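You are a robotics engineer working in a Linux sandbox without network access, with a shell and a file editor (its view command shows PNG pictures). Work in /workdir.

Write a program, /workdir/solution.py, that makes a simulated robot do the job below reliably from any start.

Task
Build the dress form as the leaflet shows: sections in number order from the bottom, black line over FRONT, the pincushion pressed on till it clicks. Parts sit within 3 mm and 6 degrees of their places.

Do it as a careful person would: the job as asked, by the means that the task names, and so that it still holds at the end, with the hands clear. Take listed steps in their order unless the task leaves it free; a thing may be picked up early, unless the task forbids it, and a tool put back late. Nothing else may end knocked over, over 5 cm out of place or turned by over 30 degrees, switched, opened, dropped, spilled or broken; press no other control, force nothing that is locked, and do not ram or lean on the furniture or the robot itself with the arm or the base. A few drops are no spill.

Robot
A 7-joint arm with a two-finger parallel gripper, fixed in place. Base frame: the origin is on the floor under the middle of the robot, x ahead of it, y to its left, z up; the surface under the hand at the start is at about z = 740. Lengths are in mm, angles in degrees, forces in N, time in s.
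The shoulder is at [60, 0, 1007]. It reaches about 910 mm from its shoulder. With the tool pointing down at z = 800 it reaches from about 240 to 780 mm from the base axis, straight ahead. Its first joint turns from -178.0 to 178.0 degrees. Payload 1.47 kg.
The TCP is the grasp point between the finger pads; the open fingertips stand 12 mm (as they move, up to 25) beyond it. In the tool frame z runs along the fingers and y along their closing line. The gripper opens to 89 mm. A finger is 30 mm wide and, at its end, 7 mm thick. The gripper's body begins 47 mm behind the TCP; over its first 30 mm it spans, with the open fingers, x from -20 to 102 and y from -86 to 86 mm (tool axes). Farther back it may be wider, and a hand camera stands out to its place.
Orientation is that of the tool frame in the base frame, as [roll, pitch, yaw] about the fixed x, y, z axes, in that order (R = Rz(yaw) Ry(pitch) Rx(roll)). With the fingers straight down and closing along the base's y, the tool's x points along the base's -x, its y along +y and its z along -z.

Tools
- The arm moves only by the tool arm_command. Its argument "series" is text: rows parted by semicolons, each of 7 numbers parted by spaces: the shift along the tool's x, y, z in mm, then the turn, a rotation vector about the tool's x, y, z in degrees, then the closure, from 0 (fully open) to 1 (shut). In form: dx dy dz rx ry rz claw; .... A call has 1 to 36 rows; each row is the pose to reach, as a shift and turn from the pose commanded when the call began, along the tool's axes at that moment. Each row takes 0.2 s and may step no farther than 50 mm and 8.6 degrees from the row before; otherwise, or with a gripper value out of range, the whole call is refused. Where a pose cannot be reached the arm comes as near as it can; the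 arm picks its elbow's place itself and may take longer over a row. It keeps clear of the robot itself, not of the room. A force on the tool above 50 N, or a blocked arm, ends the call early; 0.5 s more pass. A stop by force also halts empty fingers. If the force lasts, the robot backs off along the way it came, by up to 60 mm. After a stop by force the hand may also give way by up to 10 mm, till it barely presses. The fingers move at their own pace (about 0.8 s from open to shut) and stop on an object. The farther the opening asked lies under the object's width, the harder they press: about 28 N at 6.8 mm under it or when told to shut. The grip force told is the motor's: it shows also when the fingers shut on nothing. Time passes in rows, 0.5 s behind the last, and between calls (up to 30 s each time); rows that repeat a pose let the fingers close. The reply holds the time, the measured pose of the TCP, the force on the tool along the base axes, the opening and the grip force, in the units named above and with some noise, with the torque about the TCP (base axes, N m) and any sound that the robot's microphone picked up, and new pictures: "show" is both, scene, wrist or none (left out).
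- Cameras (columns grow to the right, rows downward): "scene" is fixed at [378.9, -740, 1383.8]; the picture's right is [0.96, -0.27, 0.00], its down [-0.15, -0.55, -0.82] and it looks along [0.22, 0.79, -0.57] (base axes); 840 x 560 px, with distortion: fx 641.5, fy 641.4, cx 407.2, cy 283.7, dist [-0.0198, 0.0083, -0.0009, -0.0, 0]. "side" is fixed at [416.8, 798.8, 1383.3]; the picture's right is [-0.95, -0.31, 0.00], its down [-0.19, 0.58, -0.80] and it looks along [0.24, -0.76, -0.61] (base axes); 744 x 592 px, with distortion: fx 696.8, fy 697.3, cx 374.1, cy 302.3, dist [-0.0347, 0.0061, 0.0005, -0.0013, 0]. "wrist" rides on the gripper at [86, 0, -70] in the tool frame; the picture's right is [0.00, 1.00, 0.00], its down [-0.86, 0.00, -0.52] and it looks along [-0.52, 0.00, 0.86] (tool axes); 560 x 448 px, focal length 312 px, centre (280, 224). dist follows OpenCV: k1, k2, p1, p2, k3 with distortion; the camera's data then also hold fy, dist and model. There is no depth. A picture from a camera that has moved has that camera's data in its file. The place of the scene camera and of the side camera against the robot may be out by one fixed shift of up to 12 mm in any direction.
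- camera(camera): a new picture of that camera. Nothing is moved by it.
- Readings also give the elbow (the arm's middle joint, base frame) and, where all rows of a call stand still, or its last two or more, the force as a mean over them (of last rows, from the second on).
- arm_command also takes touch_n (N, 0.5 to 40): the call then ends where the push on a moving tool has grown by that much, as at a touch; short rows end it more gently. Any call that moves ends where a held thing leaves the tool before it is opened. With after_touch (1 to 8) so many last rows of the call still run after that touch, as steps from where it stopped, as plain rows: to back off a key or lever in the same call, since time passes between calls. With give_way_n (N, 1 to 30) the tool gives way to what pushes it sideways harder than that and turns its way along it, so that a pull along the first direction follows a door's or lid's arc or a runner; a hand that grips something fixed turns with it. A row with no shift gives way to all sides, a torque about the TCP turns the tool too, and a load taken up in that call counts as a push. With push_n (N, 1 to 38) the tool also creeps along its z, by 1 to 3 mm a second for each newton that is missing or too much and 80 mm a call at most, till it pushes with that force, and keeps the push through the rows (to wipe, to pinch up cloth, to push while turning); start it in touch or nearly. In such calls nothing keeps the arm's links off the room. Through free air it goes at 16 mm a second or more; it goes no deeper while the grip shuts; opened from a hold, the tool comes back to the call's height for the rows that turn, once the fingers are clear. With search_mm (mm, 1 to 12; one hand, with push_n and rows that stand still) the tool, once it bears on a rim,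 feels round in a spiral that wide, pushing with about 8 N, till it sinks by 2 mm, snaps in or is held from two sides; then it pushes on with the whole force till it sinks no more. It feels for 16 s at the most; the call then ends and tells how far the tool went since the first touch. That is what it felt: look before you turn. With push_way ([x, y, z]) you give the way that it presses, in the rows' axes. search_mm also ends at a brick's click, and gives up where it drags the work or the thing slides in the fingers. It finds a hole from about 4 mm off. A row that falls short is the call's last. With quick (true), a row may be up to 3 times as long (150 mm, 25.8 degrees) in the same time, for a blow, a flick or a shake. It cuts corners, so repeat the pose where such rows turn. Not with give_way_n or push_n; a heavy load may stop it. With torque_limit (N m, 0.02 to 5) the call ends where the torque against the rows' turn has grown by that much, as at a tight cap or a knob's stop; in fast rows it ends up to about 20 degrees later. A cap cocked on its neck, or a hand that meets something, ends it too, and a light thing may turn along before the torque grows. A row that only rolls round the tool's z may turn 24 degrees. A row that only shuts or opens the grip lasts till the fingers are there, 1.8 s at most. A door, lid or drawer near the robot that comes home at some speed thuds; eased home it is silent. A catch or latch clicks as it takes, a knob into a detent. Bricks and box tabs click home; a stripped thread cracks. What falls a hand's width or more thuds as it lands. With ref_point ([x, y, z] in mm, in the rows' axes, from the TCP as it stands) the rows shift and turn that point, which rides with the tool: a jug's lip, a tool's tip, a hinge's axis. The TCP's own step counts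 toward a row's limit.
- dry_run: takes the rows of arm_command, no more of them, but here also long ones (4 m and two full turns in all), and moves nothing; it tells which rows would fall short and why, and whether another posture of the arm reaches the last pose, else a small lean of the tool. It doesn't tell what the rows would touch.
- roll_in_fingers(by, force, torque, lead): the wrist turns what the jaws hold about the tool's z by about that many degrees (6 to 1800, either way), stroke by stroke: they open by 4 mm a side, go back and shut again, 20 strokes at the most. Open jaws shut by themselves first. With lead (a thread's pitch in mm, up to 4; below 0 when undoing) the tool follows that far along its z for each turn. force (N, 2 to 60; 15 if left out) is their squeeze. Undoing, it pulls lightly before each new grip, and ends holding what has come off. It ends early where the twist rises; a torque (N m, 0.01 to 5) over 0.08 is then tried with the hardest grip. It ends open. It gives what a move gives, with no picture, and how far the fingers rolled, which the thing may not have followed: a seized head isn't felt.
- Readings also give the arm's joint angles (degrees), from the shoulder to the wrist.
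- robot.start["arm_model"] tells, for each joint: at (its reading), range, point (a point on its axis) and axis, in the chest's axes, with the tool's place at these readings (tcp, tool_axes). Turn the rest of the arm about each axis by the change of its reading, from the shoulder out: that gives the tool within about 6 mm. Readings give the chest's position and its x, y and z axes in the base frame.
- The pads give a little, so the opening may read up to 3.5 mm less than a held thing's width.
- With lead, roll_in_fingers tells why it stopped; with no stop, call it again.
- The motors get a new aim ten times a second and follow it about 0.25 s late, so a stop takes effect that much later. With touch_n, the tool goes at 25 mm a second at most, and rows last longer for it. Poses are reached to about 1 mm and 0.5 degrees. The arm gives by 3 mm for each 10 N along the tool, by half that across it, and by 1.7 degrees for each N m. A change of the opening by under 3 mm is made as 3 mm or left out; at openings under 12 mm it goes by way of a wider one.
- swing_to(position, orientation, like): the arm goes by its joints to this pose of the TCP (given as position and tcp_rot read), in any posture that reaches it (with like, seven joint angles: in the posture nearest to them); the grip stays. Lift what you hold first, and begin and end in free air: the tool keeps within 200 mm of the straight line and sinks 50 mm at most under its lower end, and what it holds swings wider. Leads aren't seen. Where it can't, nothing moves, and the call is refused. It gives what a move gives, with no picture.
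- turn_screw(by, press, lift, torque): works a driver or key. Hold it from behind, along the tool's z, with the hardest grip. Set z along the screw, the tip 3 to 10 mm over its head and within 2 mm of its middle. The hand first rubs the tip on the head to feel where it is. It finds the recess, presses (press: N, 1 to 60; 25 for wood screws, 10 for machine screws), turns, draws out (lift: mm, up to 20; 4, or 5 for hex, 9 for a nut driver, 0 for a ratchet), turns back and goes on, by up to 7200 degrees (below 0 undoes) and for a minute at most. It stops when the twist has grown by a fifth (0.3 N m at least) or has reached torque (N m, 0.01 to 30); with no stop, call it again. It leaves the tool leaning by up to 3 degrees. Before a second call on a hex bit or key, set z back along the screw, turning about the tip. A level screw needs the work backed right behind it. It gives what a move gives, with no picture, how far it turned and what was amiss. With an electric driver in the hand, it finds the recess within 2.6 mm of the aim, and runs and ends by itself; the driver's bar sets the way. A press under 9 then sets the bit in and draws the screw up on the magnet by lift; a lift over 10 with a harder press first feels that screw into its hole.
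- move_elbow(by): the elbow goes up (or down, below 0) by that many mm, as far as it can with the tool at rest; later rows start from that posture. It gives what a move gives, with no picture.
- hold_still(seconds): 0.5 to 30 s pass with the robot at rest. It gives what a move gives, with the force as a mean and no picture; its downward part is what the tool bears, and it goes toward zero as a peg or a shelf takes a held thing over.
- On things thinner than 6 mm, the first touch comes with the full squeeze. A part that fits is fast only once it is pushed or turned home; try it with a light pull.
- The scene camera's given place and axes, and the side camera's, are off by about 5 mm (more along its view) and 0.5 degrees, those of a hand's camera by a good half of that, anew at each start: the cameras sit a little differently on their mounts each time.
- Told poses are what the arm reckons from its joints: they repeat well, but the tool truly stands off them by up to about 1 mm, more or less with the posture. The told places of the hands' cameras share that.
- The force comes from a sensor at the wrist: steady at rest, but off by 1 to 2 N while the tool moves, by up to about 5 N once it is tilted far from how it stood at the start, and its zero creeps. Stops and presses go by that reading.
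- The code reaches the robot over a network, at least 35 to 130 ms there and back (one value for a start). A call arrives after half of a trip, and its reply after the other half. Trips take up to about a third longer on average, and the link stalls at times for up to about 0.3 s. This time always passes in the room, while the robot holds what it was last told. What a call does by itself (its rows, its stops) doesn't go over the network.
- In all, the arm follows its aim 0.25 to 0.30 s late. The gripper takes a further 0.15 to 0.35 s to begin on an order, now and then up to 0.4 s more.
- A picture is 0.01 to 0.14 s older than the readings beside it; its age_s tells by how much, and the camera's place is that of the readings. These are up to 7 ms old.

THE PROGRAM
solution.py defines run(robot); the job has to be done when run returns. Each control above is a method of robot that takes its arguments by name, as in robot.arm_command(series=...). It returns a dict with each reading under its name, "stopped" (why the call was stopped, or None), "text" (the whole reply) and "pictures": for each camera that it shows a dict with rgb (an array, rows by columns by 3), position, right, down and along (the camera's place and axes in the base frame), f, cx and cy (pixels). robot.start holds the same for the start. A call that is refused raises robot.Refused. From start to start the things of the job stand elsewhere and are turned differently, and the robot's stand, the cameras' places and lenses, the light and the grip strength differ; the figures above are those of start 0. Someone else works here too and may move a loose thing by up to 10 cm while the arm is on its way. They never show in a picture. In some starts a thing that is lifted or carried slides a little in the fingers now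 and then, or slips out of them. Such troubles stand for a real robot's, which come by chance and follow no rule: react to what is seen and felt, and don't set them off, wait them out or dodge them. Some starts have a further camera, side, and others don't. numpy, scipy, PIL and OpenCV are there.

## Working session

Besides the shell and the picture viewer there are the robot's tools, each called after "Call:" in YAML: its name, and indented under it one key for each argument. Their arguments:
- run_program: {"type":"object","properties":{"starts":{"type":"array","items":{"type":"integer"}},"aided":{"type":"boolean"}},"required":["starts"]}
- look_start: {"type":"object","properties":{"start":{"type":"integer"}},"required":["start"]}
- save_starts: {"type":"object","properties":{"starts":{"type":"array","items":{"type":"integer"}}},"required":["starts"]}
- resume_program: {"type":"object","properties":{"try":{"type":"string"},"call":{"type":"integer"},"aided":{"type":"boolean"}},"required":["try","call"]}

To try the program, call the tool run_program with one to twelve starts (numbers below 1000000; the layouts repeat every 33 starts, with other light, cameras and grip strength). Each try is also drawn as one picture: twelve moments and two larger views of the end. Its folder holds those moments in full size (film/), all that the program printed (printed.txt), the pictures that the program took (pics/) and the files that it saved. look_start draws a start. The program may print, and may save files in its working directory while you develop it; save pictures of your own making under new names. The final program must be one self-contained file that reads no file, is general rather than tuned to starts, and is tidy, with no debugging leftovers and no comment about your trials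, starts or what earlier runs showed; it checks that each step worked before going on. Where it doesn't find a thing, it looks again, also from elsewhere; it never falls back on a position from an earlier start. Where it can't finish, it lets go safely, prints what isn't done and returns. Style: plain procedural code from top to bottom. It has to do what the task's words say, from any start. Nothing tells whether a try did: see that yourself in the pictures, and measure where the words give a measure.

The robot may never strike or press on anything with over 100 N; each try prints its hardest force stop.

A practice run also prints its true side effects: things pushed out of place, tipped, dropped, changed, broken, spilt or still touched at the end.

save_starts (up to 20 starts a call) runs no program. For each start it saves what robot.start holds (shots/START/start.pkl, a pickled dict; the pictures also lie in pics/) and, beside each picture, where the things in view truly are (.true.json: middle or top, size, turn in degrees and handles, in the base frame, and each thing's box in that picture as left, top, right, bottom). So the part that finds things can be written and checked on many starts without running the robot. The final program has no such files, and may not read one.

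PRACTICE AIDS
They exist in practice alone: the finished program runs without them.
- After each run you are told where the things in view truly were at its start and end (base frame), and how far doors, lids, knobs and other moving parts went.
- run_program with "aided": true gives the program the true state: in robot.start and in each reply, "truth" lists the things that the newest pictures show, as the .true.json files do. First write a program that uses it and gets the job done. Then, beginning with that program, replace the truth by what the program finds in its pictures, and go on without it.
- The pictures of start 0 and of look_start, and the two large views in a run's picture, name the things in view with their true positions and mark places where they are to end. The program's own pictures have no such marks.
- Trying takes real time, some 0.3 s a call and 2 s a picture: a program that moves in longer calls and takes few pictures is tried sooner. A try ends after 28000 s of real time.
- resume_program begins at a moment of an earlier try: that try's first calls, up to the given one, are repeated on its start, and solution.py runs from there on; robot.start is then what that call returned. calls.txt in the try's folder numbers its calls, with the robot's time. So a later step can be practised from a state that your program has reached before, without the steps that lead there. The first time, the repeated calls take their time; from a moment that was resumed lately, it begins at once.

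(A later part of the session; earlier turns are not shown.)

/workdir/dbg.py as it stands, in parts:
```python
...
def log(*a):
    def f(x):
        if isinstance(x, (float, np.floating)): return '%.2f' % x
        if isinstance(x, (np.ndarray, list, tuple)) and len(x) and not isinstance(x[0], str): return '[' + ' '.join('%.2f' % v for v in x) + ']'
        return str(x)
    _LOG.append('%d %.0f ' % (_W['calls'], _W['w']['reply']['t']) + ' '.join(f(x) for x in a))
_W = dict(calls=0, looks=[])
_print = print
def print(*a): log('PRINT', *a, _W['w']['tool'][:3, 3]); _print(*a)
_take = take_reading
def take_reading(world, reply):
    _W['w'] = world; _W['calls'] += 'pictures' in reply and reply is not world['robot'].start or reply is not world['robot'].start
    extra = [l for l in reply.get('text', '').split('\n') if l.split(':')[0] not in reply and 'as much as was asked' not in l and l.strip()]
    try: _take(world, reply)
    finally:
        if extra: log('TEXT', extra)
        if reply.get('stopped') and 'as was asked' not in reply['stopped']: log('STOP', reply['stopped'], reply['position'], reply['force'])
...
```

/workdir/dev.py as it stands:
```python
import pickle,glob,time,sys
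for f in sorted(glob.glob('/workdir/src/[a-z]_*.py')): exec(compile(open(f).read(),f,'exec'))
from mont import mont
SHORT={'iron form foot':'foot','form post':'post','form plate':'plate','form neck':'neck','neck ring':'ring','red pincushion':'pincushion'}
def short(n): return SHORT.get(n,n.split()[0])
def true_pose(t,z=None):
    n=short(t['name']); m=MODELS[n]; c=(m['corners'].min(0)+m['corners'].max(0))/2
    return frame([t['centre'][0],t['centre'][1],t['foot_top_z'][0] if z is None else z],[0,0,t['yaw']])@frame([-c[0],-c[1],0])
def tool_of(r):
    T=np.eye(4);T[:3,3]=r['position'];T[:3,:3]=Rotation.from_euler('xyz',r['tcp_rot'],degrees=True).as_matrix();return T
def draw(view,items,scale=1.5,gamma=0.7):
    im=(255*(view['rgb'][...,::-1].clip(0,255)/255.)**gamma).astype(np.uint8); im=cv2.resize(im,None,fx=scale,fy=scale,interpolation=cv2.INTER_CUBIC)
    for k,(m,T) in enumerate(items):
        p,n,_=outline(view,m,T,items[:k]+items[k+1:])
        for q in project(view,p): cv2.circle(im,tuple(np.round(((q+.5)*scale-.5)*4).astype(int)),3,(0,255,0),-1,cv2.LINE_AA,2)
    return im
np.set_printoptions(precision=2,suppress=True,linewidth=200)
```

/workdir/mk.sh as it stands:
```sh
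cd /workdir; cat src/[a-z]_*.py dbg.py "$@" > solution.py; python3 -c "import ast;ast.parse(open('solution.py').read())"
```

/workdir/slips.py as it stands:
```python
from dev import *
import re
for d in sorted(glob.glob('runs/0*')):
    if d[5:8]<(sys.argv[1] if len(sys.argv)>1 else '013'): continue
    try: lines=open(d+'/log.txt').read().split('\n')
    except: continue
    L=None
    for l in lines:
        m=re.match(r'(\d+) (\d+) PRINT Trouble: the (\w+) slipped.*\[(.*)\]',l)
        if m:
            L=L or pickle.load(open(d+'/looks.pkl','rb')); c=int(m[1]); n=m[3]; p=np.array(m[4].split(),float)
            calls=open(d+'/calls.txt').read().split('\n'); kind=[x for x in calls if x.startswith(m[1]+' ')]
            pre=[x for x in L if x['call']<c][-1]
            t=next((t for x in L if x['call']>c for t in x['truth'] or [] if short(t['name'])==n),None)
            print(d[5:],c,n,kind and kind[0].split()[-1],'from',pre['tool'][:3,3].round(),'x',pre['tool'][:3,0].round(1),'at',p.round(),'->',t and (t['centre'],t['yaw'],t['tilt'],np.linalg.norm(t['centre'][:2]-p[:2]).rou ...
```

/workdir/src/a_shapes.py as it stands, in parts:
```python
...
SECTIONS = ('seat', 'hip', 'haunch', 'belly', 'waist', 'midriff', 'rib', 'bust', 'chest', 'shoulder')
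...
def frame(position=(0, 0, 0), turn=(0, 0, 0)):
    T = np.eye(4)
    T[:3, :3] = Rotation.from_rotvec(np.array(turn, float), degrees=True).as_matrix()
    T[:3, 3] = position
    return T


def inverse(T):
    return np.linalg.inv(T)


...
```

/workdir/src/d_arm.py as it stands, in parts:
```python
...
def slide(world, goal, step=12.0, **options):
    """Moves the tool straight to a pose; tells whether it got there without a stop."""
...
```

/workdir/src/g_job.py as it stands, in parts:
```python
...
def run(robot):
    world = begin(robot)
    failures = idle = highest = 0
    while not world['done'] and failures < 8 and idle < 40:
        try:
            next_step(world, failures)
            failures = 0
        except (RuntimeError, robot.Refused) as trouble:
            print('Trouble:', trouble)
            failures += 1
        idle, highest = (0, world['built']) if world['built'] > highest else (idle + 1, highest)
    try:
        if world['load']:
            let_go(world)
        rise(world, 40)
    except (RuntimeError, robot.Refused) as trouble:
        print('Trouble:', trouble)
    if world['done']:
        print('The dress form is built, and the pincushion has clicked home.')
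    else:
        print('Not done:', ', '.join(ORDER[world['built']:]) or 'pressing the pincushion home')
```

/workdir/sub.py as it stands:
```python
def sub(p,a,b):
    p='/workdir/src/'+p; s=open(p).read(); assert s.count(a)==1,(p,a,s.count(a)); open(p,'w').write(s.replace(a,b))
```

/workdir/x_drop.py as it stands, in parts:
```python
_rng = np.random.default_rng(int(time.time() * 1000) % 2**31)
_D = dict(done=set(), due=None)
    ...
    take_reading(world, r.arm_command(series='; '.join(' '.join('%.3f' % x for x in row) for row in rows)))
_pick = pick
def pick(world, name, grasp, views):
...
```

```bash
cd /workdir; head -22 runs/027*/log.txt | cut -c1-200
```

```text
5 1310 form chest 0.60 [0.19 0.12] -0.50 [0.12 0.17] -0.25
5 1310 ontop shoulder [0.17 0.04 0.17] False
5 1310 check chest 0.57
9 1338 aside shoulder
15 1355 drag shoulder [189.04 -100.21 784.70] [241.00 -130.21 784.70] [-0.64 0.31 -0.71] True -0.20 [1.20 -0.70 0.90]
16 1359 dragged [240.70 -130.70 784.30] [0.10 -1.50 4.60]
22 1368 TRUEMOVE shoulder section [182.00 -88.00 751.00] [231.00 -117.00 751.00] [86.00 46.00 23.00]
22 1368 aside shoulder
25 1374 grasp shoulder 0.01 [230.70 -116.74 739.82] [-0.33 -0.48 -0.81] -0.59 45.98 71.58
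39 1392 load shoulder 0.69 [-0.23 0.36 -0.07] [0.02 -0.20 -0.25]
39 1392 rest shoulder [400.00 -180.00 739.82] 0.00 35.90
41 1394 load shoulder 0.77 [-0.12 0.01 0.34] [-0.22 0.10 0.15]
65 1427 load shoulder 0.78 [0.23 -0.32 -0.11] [-0.24 0.14 -0.03]
68 1431 load shoulder 0.71 [-0.40 0.40 0.27] [-0.02 -0.57 -0.17]
68 1431 form chest 0.85 [0.49 -0.03] -0.04 [-0.08 0.30] -0.50
70 1434 load shoulder 0.71 [-0.05 0.15 -0.22] [0.07 0.13 -0.08]
77 1442 mate -1.35 [-0.19 -0.55] [-0.40 -0.30 2.20]
83 1447 lined [-0.09 -0.75 1.17] [0.50 -1.00 2.20]
87 1453 seated shoulder 0.71 [0.08 -0.11 -0.11] [0.60 0.41 -0.74]
105 1478 load neck 0.85 [-0.14 0.16 0.23] [0.18 0.05 -0.14]
111 1488 load neck 0.83 [0.44 -0.33 0.16] [0.10 0.17 -0.05]
111 1488 form shoulder 0.70 [-0.04 0.57] 0.16 [0.11 0.15] -0.42
```

```bash
cd /workdir; sh mk.sh x_drop.py
```

```text
(no output)
```

Call:
run_program:
  starts: [47,48,49,50,51,52]
  aided: true

```text
start 47: the program ran to its end; ended at 1686 s after 1097 calls; force stops 0; side effects: none; picture: runs/028_start47/film.png
truly, at the start (base frame, mm): iron form foot middle [579.0, 11.0, 755.0], turned 176.0 degrees; form post middle [597.0, -87.0, 774.0], turned 97.0 degrees; form plate middle [376.0, -64.0, 753.0], turned -159.0 degrees; seat section middle [604.0, -179.0, 751.0], turned -98.0 degrees; hip section middle [621.0, 238.0, 751.0], turned -96.0 degrees; haunch section middle [451.0, -288.0, 751.0], turned 55.0 degrees; belly section middle [528.0, 139.0, 751.0], turned -101.0 degrees; waist section middle [731.0, -188.0, 751.0], turned -67.0 degrees; midriff section middle [506.0, -103.0, 751.0], turned 51.0 degrees; rib section middle [817.0, 229.0, 751.0], turned -93.0 degrees; bust section middle [630.0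, -287.0, 751.0], turned -105.0 degrees; chest section middle [428.0, 245.0, 751.0], turned 143.0 degrees; shoulder section middle [731.0, 93.0, 751.0], turned -82.0 degrees; form neck middle [687.0, -29.0, 759.0], turned -92.0 degrees; neck ring middle [418.0, -181.0, 744.0], turned -119.0 degrees; red pincushion middle [734.0, -112.0, 754.0], turned 95.0 degrees
truly, at the end (base frame, mm): iron form foot middle [579.0, 11.0, 755.0], turned 176.0 degrees; form post middle [580.0, 11.0, 786.0], turned -94.0 degrees; form plate middle [580.0, 11.0, 819.0], turned 176.0 degrees; seat section middle [579.0, 9.0, 837.0], turned 176.0 degrees; hip section middle [579.0, 9.0, 854.0], turned 176.0 degrees; haunch section middle [579.0, 9.0, 871.0], turned 176.0 degrees; belly section middle [580.0, 10.0, 888.0], turned 176.0 degrees; waist section middle [580.0, 11.0, 905.0], turned 177.0 degrees; midriff section middle [580.0, 13.0, 922.0], turned 176.0 degrees; rib section middle [580.0, 16.0, 939.0], turned 176.0 degrees; bust section middle [580.0, 15.0, 956.0], turned 176.0 degrees; chest section middle [580.0, 13.0, 973.0], turned 176.0 degrees; shoulder section middle [580.0, 10.0, 990.0], turned 176.0 degrees; form neck middle [580.0, 10.0, 1014.0], turned 176.0 degrees; neck ring middle [580.0, 11.0, 1020.0], turned 62.0 degrees; red pincushion middle [580.0, 11.0, 1038.0], turned 69.0 degrees
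Trouble: the shoulder slipped out of the fingers
Trouble: the pincushion slipped out of the fingers
The midriff is not where it was.
Trouble: the plate slipped out of the fingers
The plate is not where it was.
Trouble: the waist slipped out of the fingers
Trouble: the chest slipped out of the fingers
Trouble: the neck slipped out of the fingers
The dress form is built, and the pincushion has clicked home.
built 16 cpu 122

start 48: the program ran to its end; ended at 1383 s after 919 calls; force stops 0; side effects: none; picture: runs/028_start48/film.png
truly, at the start (base frame, mm): iron form foot middle [609.0, -3.0, 755.0], turned -179.0 degrees; form post middle [698.0, -105.0, 774.0], turned -176.0 degrees; form plate middle [427.0, 177.0, 753.0], turned 153.0 degrees; seat section middle [605.0, -131.0, 751.0], turned -77.0 degrees; hip section middle [624.0, 340.0, 751.0], turned -102.0 degrees; haunch section middle [405.0, -148.0, 751.0], turned -71.0 degrees; belly section middle [532.0, 120.0, 751.0], turned -73.0 degrees; waist section middle [696.0, -227.0, 751.0], turned 70.0 degrees; midriff section middle [488.0, -122.0, 751.0], turned -95.0 degrees; rib section middle [769.0, 297.0, 751.0], turned -57.0 degrees; bust section middle [600.0, -275.0, 751.0], turned -108.0 degrees; chest section middle [517.0, 315.0, 751.0], turned -89.0 degrees; shoulder section middle [631.0, 191.0, 751.0], turned -101.0 degrees; form neck middle [724.0, -36.0, 759.0], turned 140.0 degrees; neck ring middle [429.0, 37.0, 744.0], turned 151.0 degrees; red pincushion middle [742.0, 117.0, 754.0], turned 76.0 degrees
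truly, at the end (base frame, mm): iron form foot middle [609.0, -3.0, 755.0], turned -179.0 degrees; form post middle [609.0, -3.0, 786.0], turned 0.0 degrees; form plate middle [609.0, -3.0, 819.0], turned -179.0 degrees; seat section middle [609.0, -5.0, 837.0], turned -179.0 degrees; hip section middle [609.0, -5.0, 854.0], turned -180.0 degrees; haunch section middle [609.0, -5.0, 871.0], turned -180.0 degrees; belly section middle [609.0, -4.0, 888.0], turned -179.0 degrees; waist section middle [609.0, -2.0, 905.0], turned -179.0 degrees; midriff section middle [610.0, -1.0, 922.0], turned -180.0 degrees; rib section middle [610.0, 2.0, 939.0], turned -179.0 degrees; bust section middle [610.0, 1.0, 956.0], turned -179.0 degrees; chest section middle [610.0, -1.0, 973.0], turned -179.0 degrees; shoulder section middle [610.0, -3.0, 990.0], turned -179.0 degrees; form neck middle [611.0, -4.0, 1014.0], turned -179.0 degrees; neck ring middle [611.0, -3.0, 1020.0], turned 54.0 degrees; red pincushion middle [611.0, -3.0, 1038.0], turned 87.0 degrees
Trouble: the neck slipped out of the fingers
Trouble: the belly slipped out of the fingers
Trouble: the waist slipped out of the fingers
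Trouble: the bust slipped out of the fingers
Trouble: the ring slipped out of the fingers
The dress form is built, and the pincushion has clicked home.
built 16 cpu 113

start 49: the program ran to its end; ended at 2137 s after 1229 calls; force stops 0; side effects: form haunch on the floor; picture: runs/028_start49/film.png
truly, at the start (base frame, mm): iron form foot middle [540.0, -20.0, 755.0], turned -90.0 degrees; form post middle [530.0, 122.0, 774.0], turned 9.0 degrees; form plate middle [361.0, 130.0, 753.0], turned 19.0 degrees; seat section middle [614.0, -147.0, 751.0], turned -85.0 degrees; hip section middle [622.0, 262.0, 751.0], turned -93.0 degrees; haunch section middle [433.0, -317.0, 751.0], turned -3.0 degrees; belly section middle [608.0, 96.0, 751.0], turned -90.0 degrees; waist section middle [720.0, -149.0, 751.0], turned -86.0 degrees; midriff section middle [443.0, -138.0, 751.0], turned -47.0 degrees; rib section middle [728.0, 264.0, 751.0], turned 32.0 degrees; bust section middle [714.0, -291.0, 751.0], turned -76.0 degrees; chest section middle [496.0, 213.0, 751.0], turned 80.0 degrees; shoulder section middle [724.0, 150.0, 751.0], turned -86.0 degrees; form neck middle [676.0, -395.0, 759.0], turned 23.0 degrees; neck ring middle [433.0, -13.0, 744.0], turned -15.0 degrees; red pincushion middle [632.0, -51.0, 754.0], turned -168.0 degrees
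truly, at the end (base frame, mm): iron form foot middle [540.0, -20.0, 755.0], turned -90.0 degrees; form post middle [540.0, -20.0, 786.0], turned -90.0 degrees; form plate middle [540.0, -20.0, 819.0], turned 90.0 degrees; seat section middle [542.0, -20.0, 837.0], turned -90.0 degrees; hip section middle [543.0, -19.0, 854.0], turned -91.0 degrees; haunch section middle [779.0, -496.0, 11.0], turned -90.0 degrees; belly section middle [608.0, 96.0, 751.0], turned -90.0 degrees; waist section middle [720.0, -149.0, 751.0], turned -86.0 degrees; midriff section middle [443.0, -138.0, 751.0], turned -47.0 degrees; rib section middle [728.0, 264.0, 751.0], turned 32.0 degrees; bust section middle [714.0, -291.0, 751.0], turned -76.0 degrees; chest section middle [496.0, 213.0, 751.0], turned 80.0 degrees; shoulder section middle [724.0, 150.0, 751.0], turned -86.0 degrees; form neck middle [600.0, -340.0, 759.0], turned 23.0 degrees; neck ring middle [520.0, -219.0, 744.0], turned -36.0 degrees; red pincushion middle [515.0, -418.0, 754.0], turned 147.0 degrees
Trouble: the pincushion slipped out of the fingers
The pincushion is not where it was.
Trouble: something is in the way under the pincushion
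Trouble: the plate slipped out of the fingers
Trouble: the haunch slipped out of the fingers
The haunch is not where it was.
Trouble: the haunch has been moved
Trouble: the haunch is not to be found
Trouble: the haunch is not to be found
Trouble: the haunch is not to be found
Trouble: the haunch is not to be found
Trouble: the haunch is not to be found
Trouble: the haunch is not to be found
Trouble: the haunch is not to be found
Not done: haunch, belly, waist, midriff, rib, bust, chest, shoulder, neck, ring, pincushion
built 5 cpu 286

start 50: the program ran to its end; ended at 2726 s after 1537 calls; force stops 0; side effects: form bust on the floor; picture: runs/028_start50/film.png
truly, at the start (base frame, mm): iron form foot middle [441.0, -146.0, 755.0], turned -165.0 degrees; form post middle [737.0, -87.0, 774.0], turned 157.0 degrees; form plate middle [481.0, 34.0, 753.0], turned 15.0 degrees; seat section middle [613.0, -276.0, 751.0], turned -101.0 degrees; hip section middle [611.0, 157.0, 751.0], turned -87.0 degrees; haunch section middle [478.0, -394.0, 751.0], turned -52.0 degrees; belly section middle [579.0, -14.0, 751.0], turned 82.0 degrees; waist section middle [700.0, -258.0, 751.0], turned -97.0 degrees; midriff section middle [467.0, -289.0, 751.0], turned -78.0 degrees; rib section middle [769.0, 156.0, 751.0], turned 80.0 degrees; bust section middle [717.0, -373.0, 751.0], turned 153.0 degrees; chest section middle [456.0, 136.0, 751.0], turned -88.0 degrees; shoulder section middle [689.0, 102.0, 751.0], turned -80.0 degrees; form neck middle [614.0, -459.0, 759.0], turned -60.0 degrees; neck ring middle [623.0, -109.0, 744.0], turned -72.0 degrees; red pincushion middle [722.0, -163.0, 754.0], turned 125.0 degrees
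truly, at the end (base frame, mm): iron form foot middle [441.0, -146.0, 755.0], turned -165.0 degrees; form post middle [441.0, -146.0, 786.0], turned 15.0 degrees; form plate middle [441.0, -146.0, 819.0], turned 15.0 degrees; seat section middle [442.0, -148.0, 837.0], turned -164.0 degrees; hip section middle [442.0, -149.0, 854.0], turned -164.0 degrees; haunch section middle [442.0, -149.0, 871.0], turned -165.0 degrees; belly section middle [442.0, -147.0, 888.0], turned -165.0 degrees; waist section middle [441.0, -146.0, 905.0], turned -165.0 degrees; midriff section middle [441.0, -144.0, 922.0], turned -165.0 degrees; rib section middle [440.0, -141.0, 939.0], turned -165.0 degrees; bust section middle [-117.0, -347.0, 11.0], turned -54.0 degrees; chest section middle [456.0, 136.0, 751.0], turned -88.0 degrees; shoulder section middle [689.0, 102.0, 751.0], turned -80.0 degrees; form neck middle [614.0, -459.0, 759.0], turned -60.0 degrees; neck ring middle [647.0, -33.0, 744.0], turned -38.0 degrees; red pincushion middle [722.0, -163.0, 754.0], turned 125.0 degrees
Trouble: the rib slipped out of the fingers
Trouble: the ring slipped out of the fingers
Trouble: the plate slipped out of the fingers
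Trouble: the belly slipped out of the fingers
Trouble: the bust slipped out of the fingers
Trouble: the bust is not to be found
Trouble: the bust is not to be found
Trouble: the bust is not to be found
Trouble: the bust is not to be found
Trouble: the bust is not to be found
Trouble: the bust is not to be found
Trouble: the bust is not to be found
Trouble: the bust is not to be found
Not done: bust, chest, shoulder, neck, ring, pincushion
built 10 cpu 525

start 51: the program ran to its end; ended at 2115 s after 1283 calls; force stops 0; side effects: none; picture: runs/028_start51/film.png
truly, at the start (base frame, mm): iron form foot middle [403.0, 39.0, 755.0], turned -102.0 degrees; form post middle [723.0, 12.0, 774.0], turned -86.0 degrees; form plate middle [478.0, 258.0, 753.0], turned -163.0 degrees; seat section middle [634.0, 4.0, 751.0], turned -81.0 degrees; hip section middle [627.0, 369.0, 751.0], turned -87.0 degrees; haunch section middle [420.0, -184.0, 751.0], turned -90.0 degrees; belly section middle [545.0, 135.0, 751.0], turned 133.0 degrees; waist section middle [688.0, -135.0, 751.0], turned 95.0 degrees; midriff section middle [524.0, -94.0, 751.0], turned -131.0 degrees; rib section middle [723.0, 379.0, 751.0], turned -66.0 degrees; bust section middle [609.0, -145.0, 751.0], turned -93.0 degrees; chest section middle [486.0, 378.0, 751.0], turned 164.0 degrees; shoulder section middle [699.0, 219.0, 751.0], turned -92.0 degrees; form neck middle [709.0, -204.0, 759.0], turned -164.0 degrees; neck ring middle [454.0, 176.0, 744.0], turned 160.0 degrees; red pincushion middle [715.0, 90.0, 754.0], turned -114.0 degrees
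truly, at the end (base frame, mm): iron form foot middle [403.0, 39.0, 755.0], turned -103.0 degrees; form post middle [403.0, 39.0, 786.0], turned 78.0 degrees; form plate middle [403.0, 39.0, 819.0], turned 78.0 degrees; seat section middle [405.0, 39.0, 837.0], turned -103.0 degrees; hip section middle [406.0, 39.0, 854.0], turned -103.0 degrees; haunch section middle [406.0, 40.0, 871.0], turned -103.0 degrees; belly section middle [404.0, 40.0, 888.0], turned -103.0 degrees; waist section middle [403.0, 40.0, 905.0], turned -103.0 degrees; midriff section middle [401.0, 41.0, 922.0], turned -103.0 degrees; rib section middle [398.0, 41.0, 939.0], turned -104.0 degrees; bust section middle [399.0, 41.0, 956.0], turned -103.0 degrees; chest section middle [401.0, 41.0, 973.0], turned -103.0 degrees; shoulder section middle [403.0, 41.0, 990.0], turned -103.0 degrees; form neck middle [404.0, 41.0, 1014.0], turned -103.0 degrees; neck ring middle [404.0, 41.0, 1020.0], turned 70.0 degrees; red pincushion middle [403.0, 41.0, 1038.0], turned 150.0 degrees
Trouble: the plate slipped out of the fingers
Trouble: the plate slipped out of the fingers
The waist is not where it was.
The bust is not where it was.
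Trouble: the hip slipped out of the fingers
Trouble: the waist slipped out of the fingers
Trouble: the midriff slipped out of the fingers
Trouble: the rib slipped out of the fingers
Trouble: the bust slipped out of the fingers
Trouble: the chest slipped out of the fingers
Trouble: the neck slipped out of the fingers
Trouble: the neck slipped out of the fingers
Trouble: the ring slipped out of the fingers
Trouble: the pincushion slipped out of the fingers
The dress form is built, and the pincushion has clicked home.
built 16 cpu 294

start 52: the program ran to its end; ended at 2653 s after 1502 calls; force stops 0; side effects: form midriff on the floor; picture: runs/028_start52/film.png
truly, at the start (base frame, mm): iron form foot middle [591.0, -36.0, 755.0], turned 163.0 degrees; form post middle [758.0, -138.0, 774.0], turned -73.0 degrees; form plate middle [405.0, -2.0, 753.0], turned -87.0 degrees; seat section middle [619.0, -172.0, 751.0], turned -70.0 degrees; hip section middle [624.0, 279.0, 751.0], turned -92.0 degrees; haunch section middle [421.0, -273.0, 751.0], turned -89.0 degrees; belly section middle [596.0, 111.0, 751.0], turned -104.0 degrees; waist section middle [636.0, -273.0, 751.0], turned -89.0 degrees; midriff section middle [401.0, -165.0, 751.0], turned -93.0 degrees; rib section middle [704.0, 236.0, 751.0], turned -81.0 degrees; bust section middle [511.0, -323.0, 751.0], turned -109.0 degrees; chest section middle [499.0, 178.0, 751.0], turned -57.0 degrees; shoulder section middle [708.0, 107.0, 751.0], turned -103.0 degrees; form neck middle [477.0, -427.0, 759.0], turned 85.0 degrees; neck ring middle [768.0, 334.0, 744.0], turned 87.0 degrees; red pincushion middle [726.0, -43.0, 754.0], turned 56.0 degrees
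truly, at the end (base frame, mm): iron form foot middle [591.0, -36.0, 755.0], turned 163.0 degrees; form post middle [591.0, -36.0, 786.0], turned -17.0 degrees; form plate middle [591.0, -36.0, 819.0], turned -17.0 degrees; seat section middle [591.0, -37.0, 837.0], turned 163.0 degrees; hip section middle [591.0, -38.0, 854.0], turned 163.0 degrees; haunch section middle [590.0, -38.0, 871.0], turned 163.0 degrees; belly section middle [591.0, -37.0, 888.0], turned 163.0 degrees; waist section middle [591.0, -36.0, 905.0], turned 163.0 degrees; midriff section middle [195.0, -258.0, 11.0], turned 7.0 degrees; rib section middle [704.0, 236.0, 751.0], turned -81.0 degrees; bust section middle [511.0, -323.0, 751.0], turned -109.0 degrees; chest section middle [494.0, 175.0, 751.0], turned -58.0 degrees; shoulder section middle [708.0, 107.0, 751.0], turned -103.0 degrees; form neck middle [477.0, -427.0, 759.0], turned 85.0 degrees; neck ring middle [577.0, 362.0, 744.0], turned 100.0 degrees; red pincushion middle [493.0, 307.0, 754.0], turned -159.0 degrees
Trouble: the ring slipped out of the fingers
Trouble: the pincushion slipped out of the fingers
Trouble: the post slipped out of the fingers
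Trouble: the plate slipped out of the fingers
Trouble: the seat slipped out of the fingers
Trouble: the hip slipped out of the fingers
The belly is not where it was.
Trouble: the midriff slipped out of the fingers
Trouble: the midriff is not to be found
Trouble: the midriff is not to be found
Trouble: the midriff is not to be found
Trouble: the midriff is not to be found
Trouble: the midriff is not to be found
Trouble: the midriff is not to be found
Trouble: the midriff is not to be found
Trouble: the midriff is not to be found
Not done: midriff, rib, bust, chest, shoulder, neck, ring, pincushion
built 8 cpu 429
```

```bash
cd /workdir; grep -h "DROP haunch" runs/028_start49/log.txt; grep -h "DROP bust" runs/028_start50/log.txt;  grep -h "DROP midriff" runs/028_start52/log.txt; python3 slips.py 019 | grep "^019" | cut -c1-200; grep -B3 -A1 "haunch has been" runs/028_start49/log.txt | cut -c1-150; grep "TRUEMOVE haunch" runs/028_start49/log.txt | head -5
```

```text
399 607 DROP haunch [541.90 35.60 932.00] near
646 934 DROP bust [386.20 -157.20 1016.50] near
629 991 DROP midriff [520.30 -62.90 940.90] near
019_start43 56 midriff arm_command from [ 360. -319.  846.] x [-0. -1. -0.] at [ 361. -320.  765.] -> ([344.0, -374.0, 751.0], -117.0, 0, np.float64(57.0))
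019_start44 263 hip swing_to from [626. 205. 815.] x [-0.2 -1.   0. ] at [614. 131. 847.] -> ([618.0, 160.0, 751.0], -84.0, 0, np.float64(29.0))
019_start44 361 belly swing_to from [605.  41. 816.] x [ 0.5 -0.8  0. ] at [490. -63. 944.] -> ([368.0, 113.0, 752.0], -179.0, 162, np.float64(214.0))
019_start44 667 shoulder swing_to from [709.  97. 816.] x [-0.1 -1.  -0. ] at [556.  74. 977.] -> ([427.0, 109.0, 751.0], -88.0, 0, np.float64(134.0))
019_start45 91 waist arm_command from [ 400. -341.  850.] x [ 0.1 -0.9  0.3] at [ 400. -342.  828.] -> ([403.0, -333.0, 751.0], -76.0, 0, np.float64(9.0))
019_start45 691 neck arm_command from [ 399. -222.  813.] x [ 0. -1. -0.] at [ 399. -221.  818.] -> ([330.0, -198.0, 759.0], -31.0, 0, np.float64(73.0))
406 620 check hip 0.61
406 620 aside haunch
409 639 PRINT The haunch is not where it was. [488.60 -44.90 989.10]
409 639 PRINT Trouble: the haunch has been moved [488.60 -44.90 989.10]
526 856 PRINT Trouble: the haunch is not to be found [338.50 372.40 977.50]
```

```bash
cd /workdir; python3 - <<'EOF'
from sub import sub
sub('g_job.py',"""        except (RuntimeError, robot.Refused) as trouble:
            print('Trouble:', trouble)
            failures += 1""","""        except Exception as trouble:
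            print('Trouble:', trouble)
            failures += 1""")
sub('g_job.py',"""    except (RuntimeError, robot.Refused) as trouble:
        print('Trouble:', trouble)
    if world['done']:""","""    except Exception as trouble:
        print('Trouble:', trouble)
    if world['done']:""")
s=open('dbg.py').read()
s=s.replace("def print(*a): log('PRINT', *a, _W['w']['tool'][:3, 3]); _print(*a)","""def print(*a):
    log('PRINT', *a, _W['w']['tool'][:3, 3])
    if isinstance(a[-1], Exception) and type(a[-1]) is not RuntimeError: log('CRASH', traceback.format_exc()); _print(traceback.format_exc()[-600:])
    if a != _W.get('last') and str(a) != str(_W.get('last')): _print(*a)
    _W['last'] = a""")
open('dbg.py','w').write(s)
s=open('x_drop.py').read()
s=s[:s.index('_pick = pick')]+'''
_feel = feel_in
def feel_in(world, tool, slack):
    name = world['load'][0]
    if name not in _D['done'] and _rng.random() < (0.3 if name in SECTIONS else 0.7):
        slide(world, frame([*_rng.normal(0, _rng.choice([0.3, 3]), 2), _rng.uniform(0, 12)]) @ world['tool'])
        _D['done'].add(name); shut = np.clip(1 - world['aim'] / 88.8, 0, 1); wide = np.clip(1 - (world['opening'] + 8) / 88.8, 0, 1)
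        rows = [(0, 0, z, 0, 0, 0, c) for z, c in ((0, wide),) * 5 + ((-20, wide), (-40, wide), (-50, shut), (-50, shut), (-50, shut), (-50, shut))]
        log('DROP', name, (inverse(tool) @ world['tool'])[:3, 3])
        take_reading(world, world['robot'].arm_command(series='; '.join(' '.join('%.3f' % x for x in row) for row in rows)))
    return _feel(world, tool, slack)
'''
open('x_drop2.py','w').write(s)
EOF
sh mk.sh x_drop2.py
```

```text
(no output)
```

Call:
run_program:
  starts: [66,67,68]
  aided: true

```text
start 66: the program ran to its end; ended at 1741 s after 1145 calls; force stops 0; side effects: none; picture: runs/029_start66/film.png
truly, at the start (base frame, mm): iron form foot middle [491.0, 11.0, 755.0], turned -41.0 degrees; form post middle [824.0, -211.0, 774.0], turned 6.0 degrees; form plate middle [477.0, 201.0, 753.0], turned 103.0 degrees; seat section middle [651.0, -100.0, 751.0], turned -87.0 degrees; hip section middle [672.0, 334.0, 751.0], turned -116.0 degrees; haunch section middle [548.0, -285.0, 751.0], turned -73.0 degrees; belly section middle [601.0, 197.0, 751.0], turned -75.0 degrees; waist section middle [736.0, -80.0, 751.0], turned 127.0 degrees; midriff section middle [570.0, -162.0, 751.0], turned -122.0 degrees; rib section middle [779.0, 337.0, 751.0], turned -74.0 degrees; bust section middle [667.0, -242.0, 751.0], turned -74.0 degrees; chest section middle [484.0, 309.0, 751.0], turned -109.0 degrees; shoulder section middle [705.0, 199.0, 751.0], turned -137.0 degrees; form neck middle [836.0, -285.0, 759.0], turned -46.0 degrees; neck ring middle [680.0, 61.0, 744.0], turned 144.0 degrees; red pincushion middle [777.0, 69.0, 754.0], turned -37.0 degrees
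truly, at the end (base frame, mm): iron form foot middle [491.0, 11.0, 755.0], turned -41.0 degrees; form post middle [492.0, 12.0, 786.0], turned 49.0 degrees; form plate middle [492.0, 12.0, 819.0], turned 139.0 degrees; seat section middle [493.0, 13.0, 837.0], turned -42.0 degrees; hip section middle [493.0, 14.0, 854.0], turned -41.0 degrees; haunch section middle [493.0, 14.0, 871.0], turned -41.0 degrees; belly section middle [492.0, 13.0, 888.0], turned -41.0 degrees; waist section middle [491.0, 11.0, 905.0], turned -42.0 degrees; midriff section middle [490.0, 10.0, 922.0], turned -42.0 degrees; rib section middle [488.0, 8.0, 939.0], turned -42.0 degrees; bust section middle [488.0, 9.0, 956.0], turned -42.0 degrees; chest section middle [489.0, 10.0, 973.0], turned -42.0 degrees; shoulder section middle [491.0, 12.0, 990.0], turned -41.0 degrees; form neck middle [491.0, 12.0, 1014.0], turned -41.0 degrees; neck ring middle [491.0, 12.0, 1020.0], turned 99.0 degrees; red pincushion middle [491.0, 12.0, 1038.0], turned -69.0 degrees
Trouble: the plate slipped out of the fingers
The seat is not where it was.
Trouble: the seat lies otherwise than planned for
Trouble: the haunch slipped out of the fingers
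Trouble: the belly slipped out of the fingers
Trouble: the chest slipped out of the fingers
Trouble: the neck slipped out of the fingers
The dress form is built, and the pincushion has clicked home.
built 16 cpu 131

start 67: the program ran to its end; ended at 1466 s after 1008 calls; force stops 0; side effects: none; picture: runs/029_start67/film.png
truly, at the start (base frame, mm): iron form foot middle [504.0, -5.0, 755.0], turned -171.0 degrees; form post middle [758.0, -17.0, 774.0], turned 82.0 degrees; form plate middle [383.0, 121.0, 753.0], turned 179.0 degrees; seat section middle [588.0, -173.0, 751.0], turned -90.0 degrees; hip section middle [618.0, 236.0, 751.0], turned -92.0 degrees; haunch section middle [454.0, -291.0, 751.0], turned -106.0 degrees; belly section middle [595.0, 127.0, 751.0], turned -99.0 degrees; waist section middle [707.0, -91.0, 751.0], turned -121.0 degrees; midriff section middle [446.0, -114.0, 751.0], turned -90.0 degrees; rib section middle [612.0, 338.0, 751.0], turned -92.0 degrees; bust section middle [657.0, -326.0, 751.0], turned -95.0 degrees; chest section middle [472.0, 279.0, 751.0], turned 161.0 degrees; shoulder section middle [690.0, 95.0, 751.0], turned -71.0 degrees; form neck middle [793.0, -327.0, 759.0], turned -179.0 degrees; neck ring middle [630.0, -79.0, 744.0], turned 154.0 degrees; red pincushion middle [680.0, -9.0, 754.0], turned -171.0 degrees
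truly, at the end (base frame, mm): iron form foot middle [503.0, -5.0, 755.0], turned -171.0 degrees; form post middle [503.0, -5.0, 786.0], turned -81.0 degrees; form plate middle [504.0, -5.0, 819.0], turned 9.0 degrees; seat section middle [504.0, -7.0, 837.0], turned -170.0 degrees; hip section middle [504.0, -7.0, 854.0], turned -170.0 degrees; haunch section middle [504.0, -7.0, 871.0], turned -170.0 degrees; belly section middle [504.0, -6.0, 888.0], turned -170.0 degrees; waist section middle [504.0, -4.0, 905.0], turned -170.0 degrees; midriff section middle [503.0, -2.0, 922.0], turned -170.0 degrees; rib section middle [503.0, 1.0, 939.0], turned -170.0 degrees; bust section middle [503.0, 0.0, 956.0], turned -171.0 degrees; chest section middle [503.0, -2.0, 973.0], turned -171.0 degrees; shoulder section middle [504.0, -4.0, 990.0], turned -171.0 degrees; form neck middle [504.0, -5.0, 1014.0], turned -171.0 degrees; neck ring middle [461.0, -14.0, 756.0], turned -73.0 degrees; red pincushion middle [500.0, 180.0, 754.0], turned -150.0 degrees
Trouble: the plate slipped out of the fingers
Trouble: the midriff slipped out of the fingers
Trouble: the ring slipped out of the fingers
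Trouble: there is no clear way for the arm
Not done: ring, pincushion
built 14 cpu 114

start 68: the program ran to its end; ended at 2457 s after 1511 calls; force stops 0; side effects: none; picture: runs/029_start68/film.png
truly, at the start (base frame, mm): iron form foot middle [422.0, 58.0, 755.0], turned -2.0 degrees; form post middle [713.0, -265.0, 774.0], turned -168.0 degrees; form plate middle [358.0, 274.0, 753.0], turned 152.0 degrees; seat section middle [612.0, -80.0, 751.0], turned -93.0 degrees; hip section middle [629.0, 350.0, 751.0], turned -81.0 degrees; haunch section middle [457.0, -157.0, 751.0], turned -96.0 degrees; belly section middle [614.0, 102.0, 751.0], turned 104.0 degrees; waist section middle [722.0, -99.0, 751.0], turned -70.0 degrees; midriff section middle [590.0, 14.0, 751.0], turned -8.0 degrees; rib section middle [713.0, 366.0, 751.0], turned -98.0 degrees; bust section middle [608.0, -192.0, 751.0], turned -119.0 degrees; chest section middle [491.0, 294.0, 751.0], turned -60.0 degrees; shoulder section middle [727.0, 147.0, 751.0], turned 114.0 degrees; form neck middle [612.0, -312.0, 759.0], turned -79.0 degrees; neck ring middle [523.0, 164.0, 744.0], turned -115.0 degrees; red pincushion middle [694.0, 28.0, 754.0], turned -109.0 degrees
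truly, at the end (base frame, mm): iron form foot middle [422.0, 58.0, 755.0], turned -2.0 degrees; form post middle [422.0, 58.0, 786.0], turned -92.0 degrees; form plate middle [422.0, 58.0, 819.0], turned 177.0 degrees; seat section middle [422.0, 60.0, 837.0], turned -3.0 degrees; hip section middle [422.0, 60.0, 854.0], turned -2.0 degrees; haunch section middle [422.0, 61.0, 871.0], turned -2.0 degrees; belly section middle [422.0, 59.0, 888.0], turned -2.0 degrees; waist section middle [441.0, 69.0, 908.0], turned 2.0 degrees; midriff section middle [590.0, 14.0, 751.0], turned -8.0 degrees; rib section middle [520.0, 419.0, 751.0], turned -87.0 degrees; bust section middle [608.0, -192.0, 751.0], turned -119.0 degrees; chest section middle [491.0, 294.0, 751.0], turned -60.0 degrees; shoulder section middle [727.0, 147.0, 751.0], turned 114.0 degrees; form neck middle [612.0, -312.0, 759.0], turned -79.0 degrees; neck ring middle [399.0, 380.0, 744.0], turned -89.0 degrees; red pincushion middle [694.0, 28.0, 754.0], turned -109.0 degrees
Trouble: the post slipped out of the fingers
The seat is not where it was.
Trouble: the seat has been moved
Trouble: the haunch slipped out of the fingers
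Trouble: the waist slipped out of the fingers
The belly is no longer in its place.
The haunch is no longer in its place.
The hip is no longer in its place.
The seat is no longer in its place.
The plate is no longer in its place.
The post is no longer in its place.
Trouble: the post is not to be found
Not done: post, plate, seat, hip, haunch, belly, waist, midriff, rib, bust, chest, shoulder, neck, ring, pincushion
built 1 cpu 645
```

```bash
cd /workdir; ls; wc -l src/*.py; cat mk.sh; cat sumlog.sh; ls runs | tail -20
```

```text
P.json
base.py
cal.pkl
crops.py
dbg.py
dev.py
ex1.py
ex2.py
ex3.py
ex4.py
ex5.py
fitshape.py
ims.pkl
mk.sh
mont.py
o1.txt
o2.txt
pics
resume.py
runs
rv.py
shapes.py
shots
slips.py
solution.py
src
start0
stat1.py
state.pkl
sub.py
sumlog.sh
t1.py
t10.py
t11.py
t12.py
t13.py
t14.py
t15.py
t16.py
t17.py
t18.py
t19.py
t2.py
t20.py
t3.py
t4.py
t5.py
t6.py
t7.py
t8.py
t9.py
tab.py
ten.pkl
v
vis.py
worlds.pkl
x_drop.py
x_drop2.py
x_probe.py
x_resume.py
x_survey.py
  208 src/a_shapes.py
  163 src/b_edges.py
  217 src/c_find.py
  236 src/d_arm.py
  210 src/e_look.py
  276 src/f_hand.py
  324 src/g_job.py
 1634 total
cd /workdir; cat src/[a-z]_*.py dbg.py "$@" > solution.py; python3 -c "import ast;ast.parse(open('solution.py').read())"
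for d in /workdir/runs/$1*; do echo "== $(basename $d)"; grep -h "DROP\|PRINT\|CRASH\|REFUSED\|ontop" $d/log.txt | sed 's/PRINT //; s/\.[0-9][0-9]//g' | cut -c1-${2:-100}; done
019_start44
019_start45
019_start46
020_start0
021_start16
022_start16
023_start16
024_start38
025_start15
026_start18
027_start15
028_start47
028_start48
028_start49
028_start50
028_start51
028_start52
029_start66
029_start67
029_start68
```

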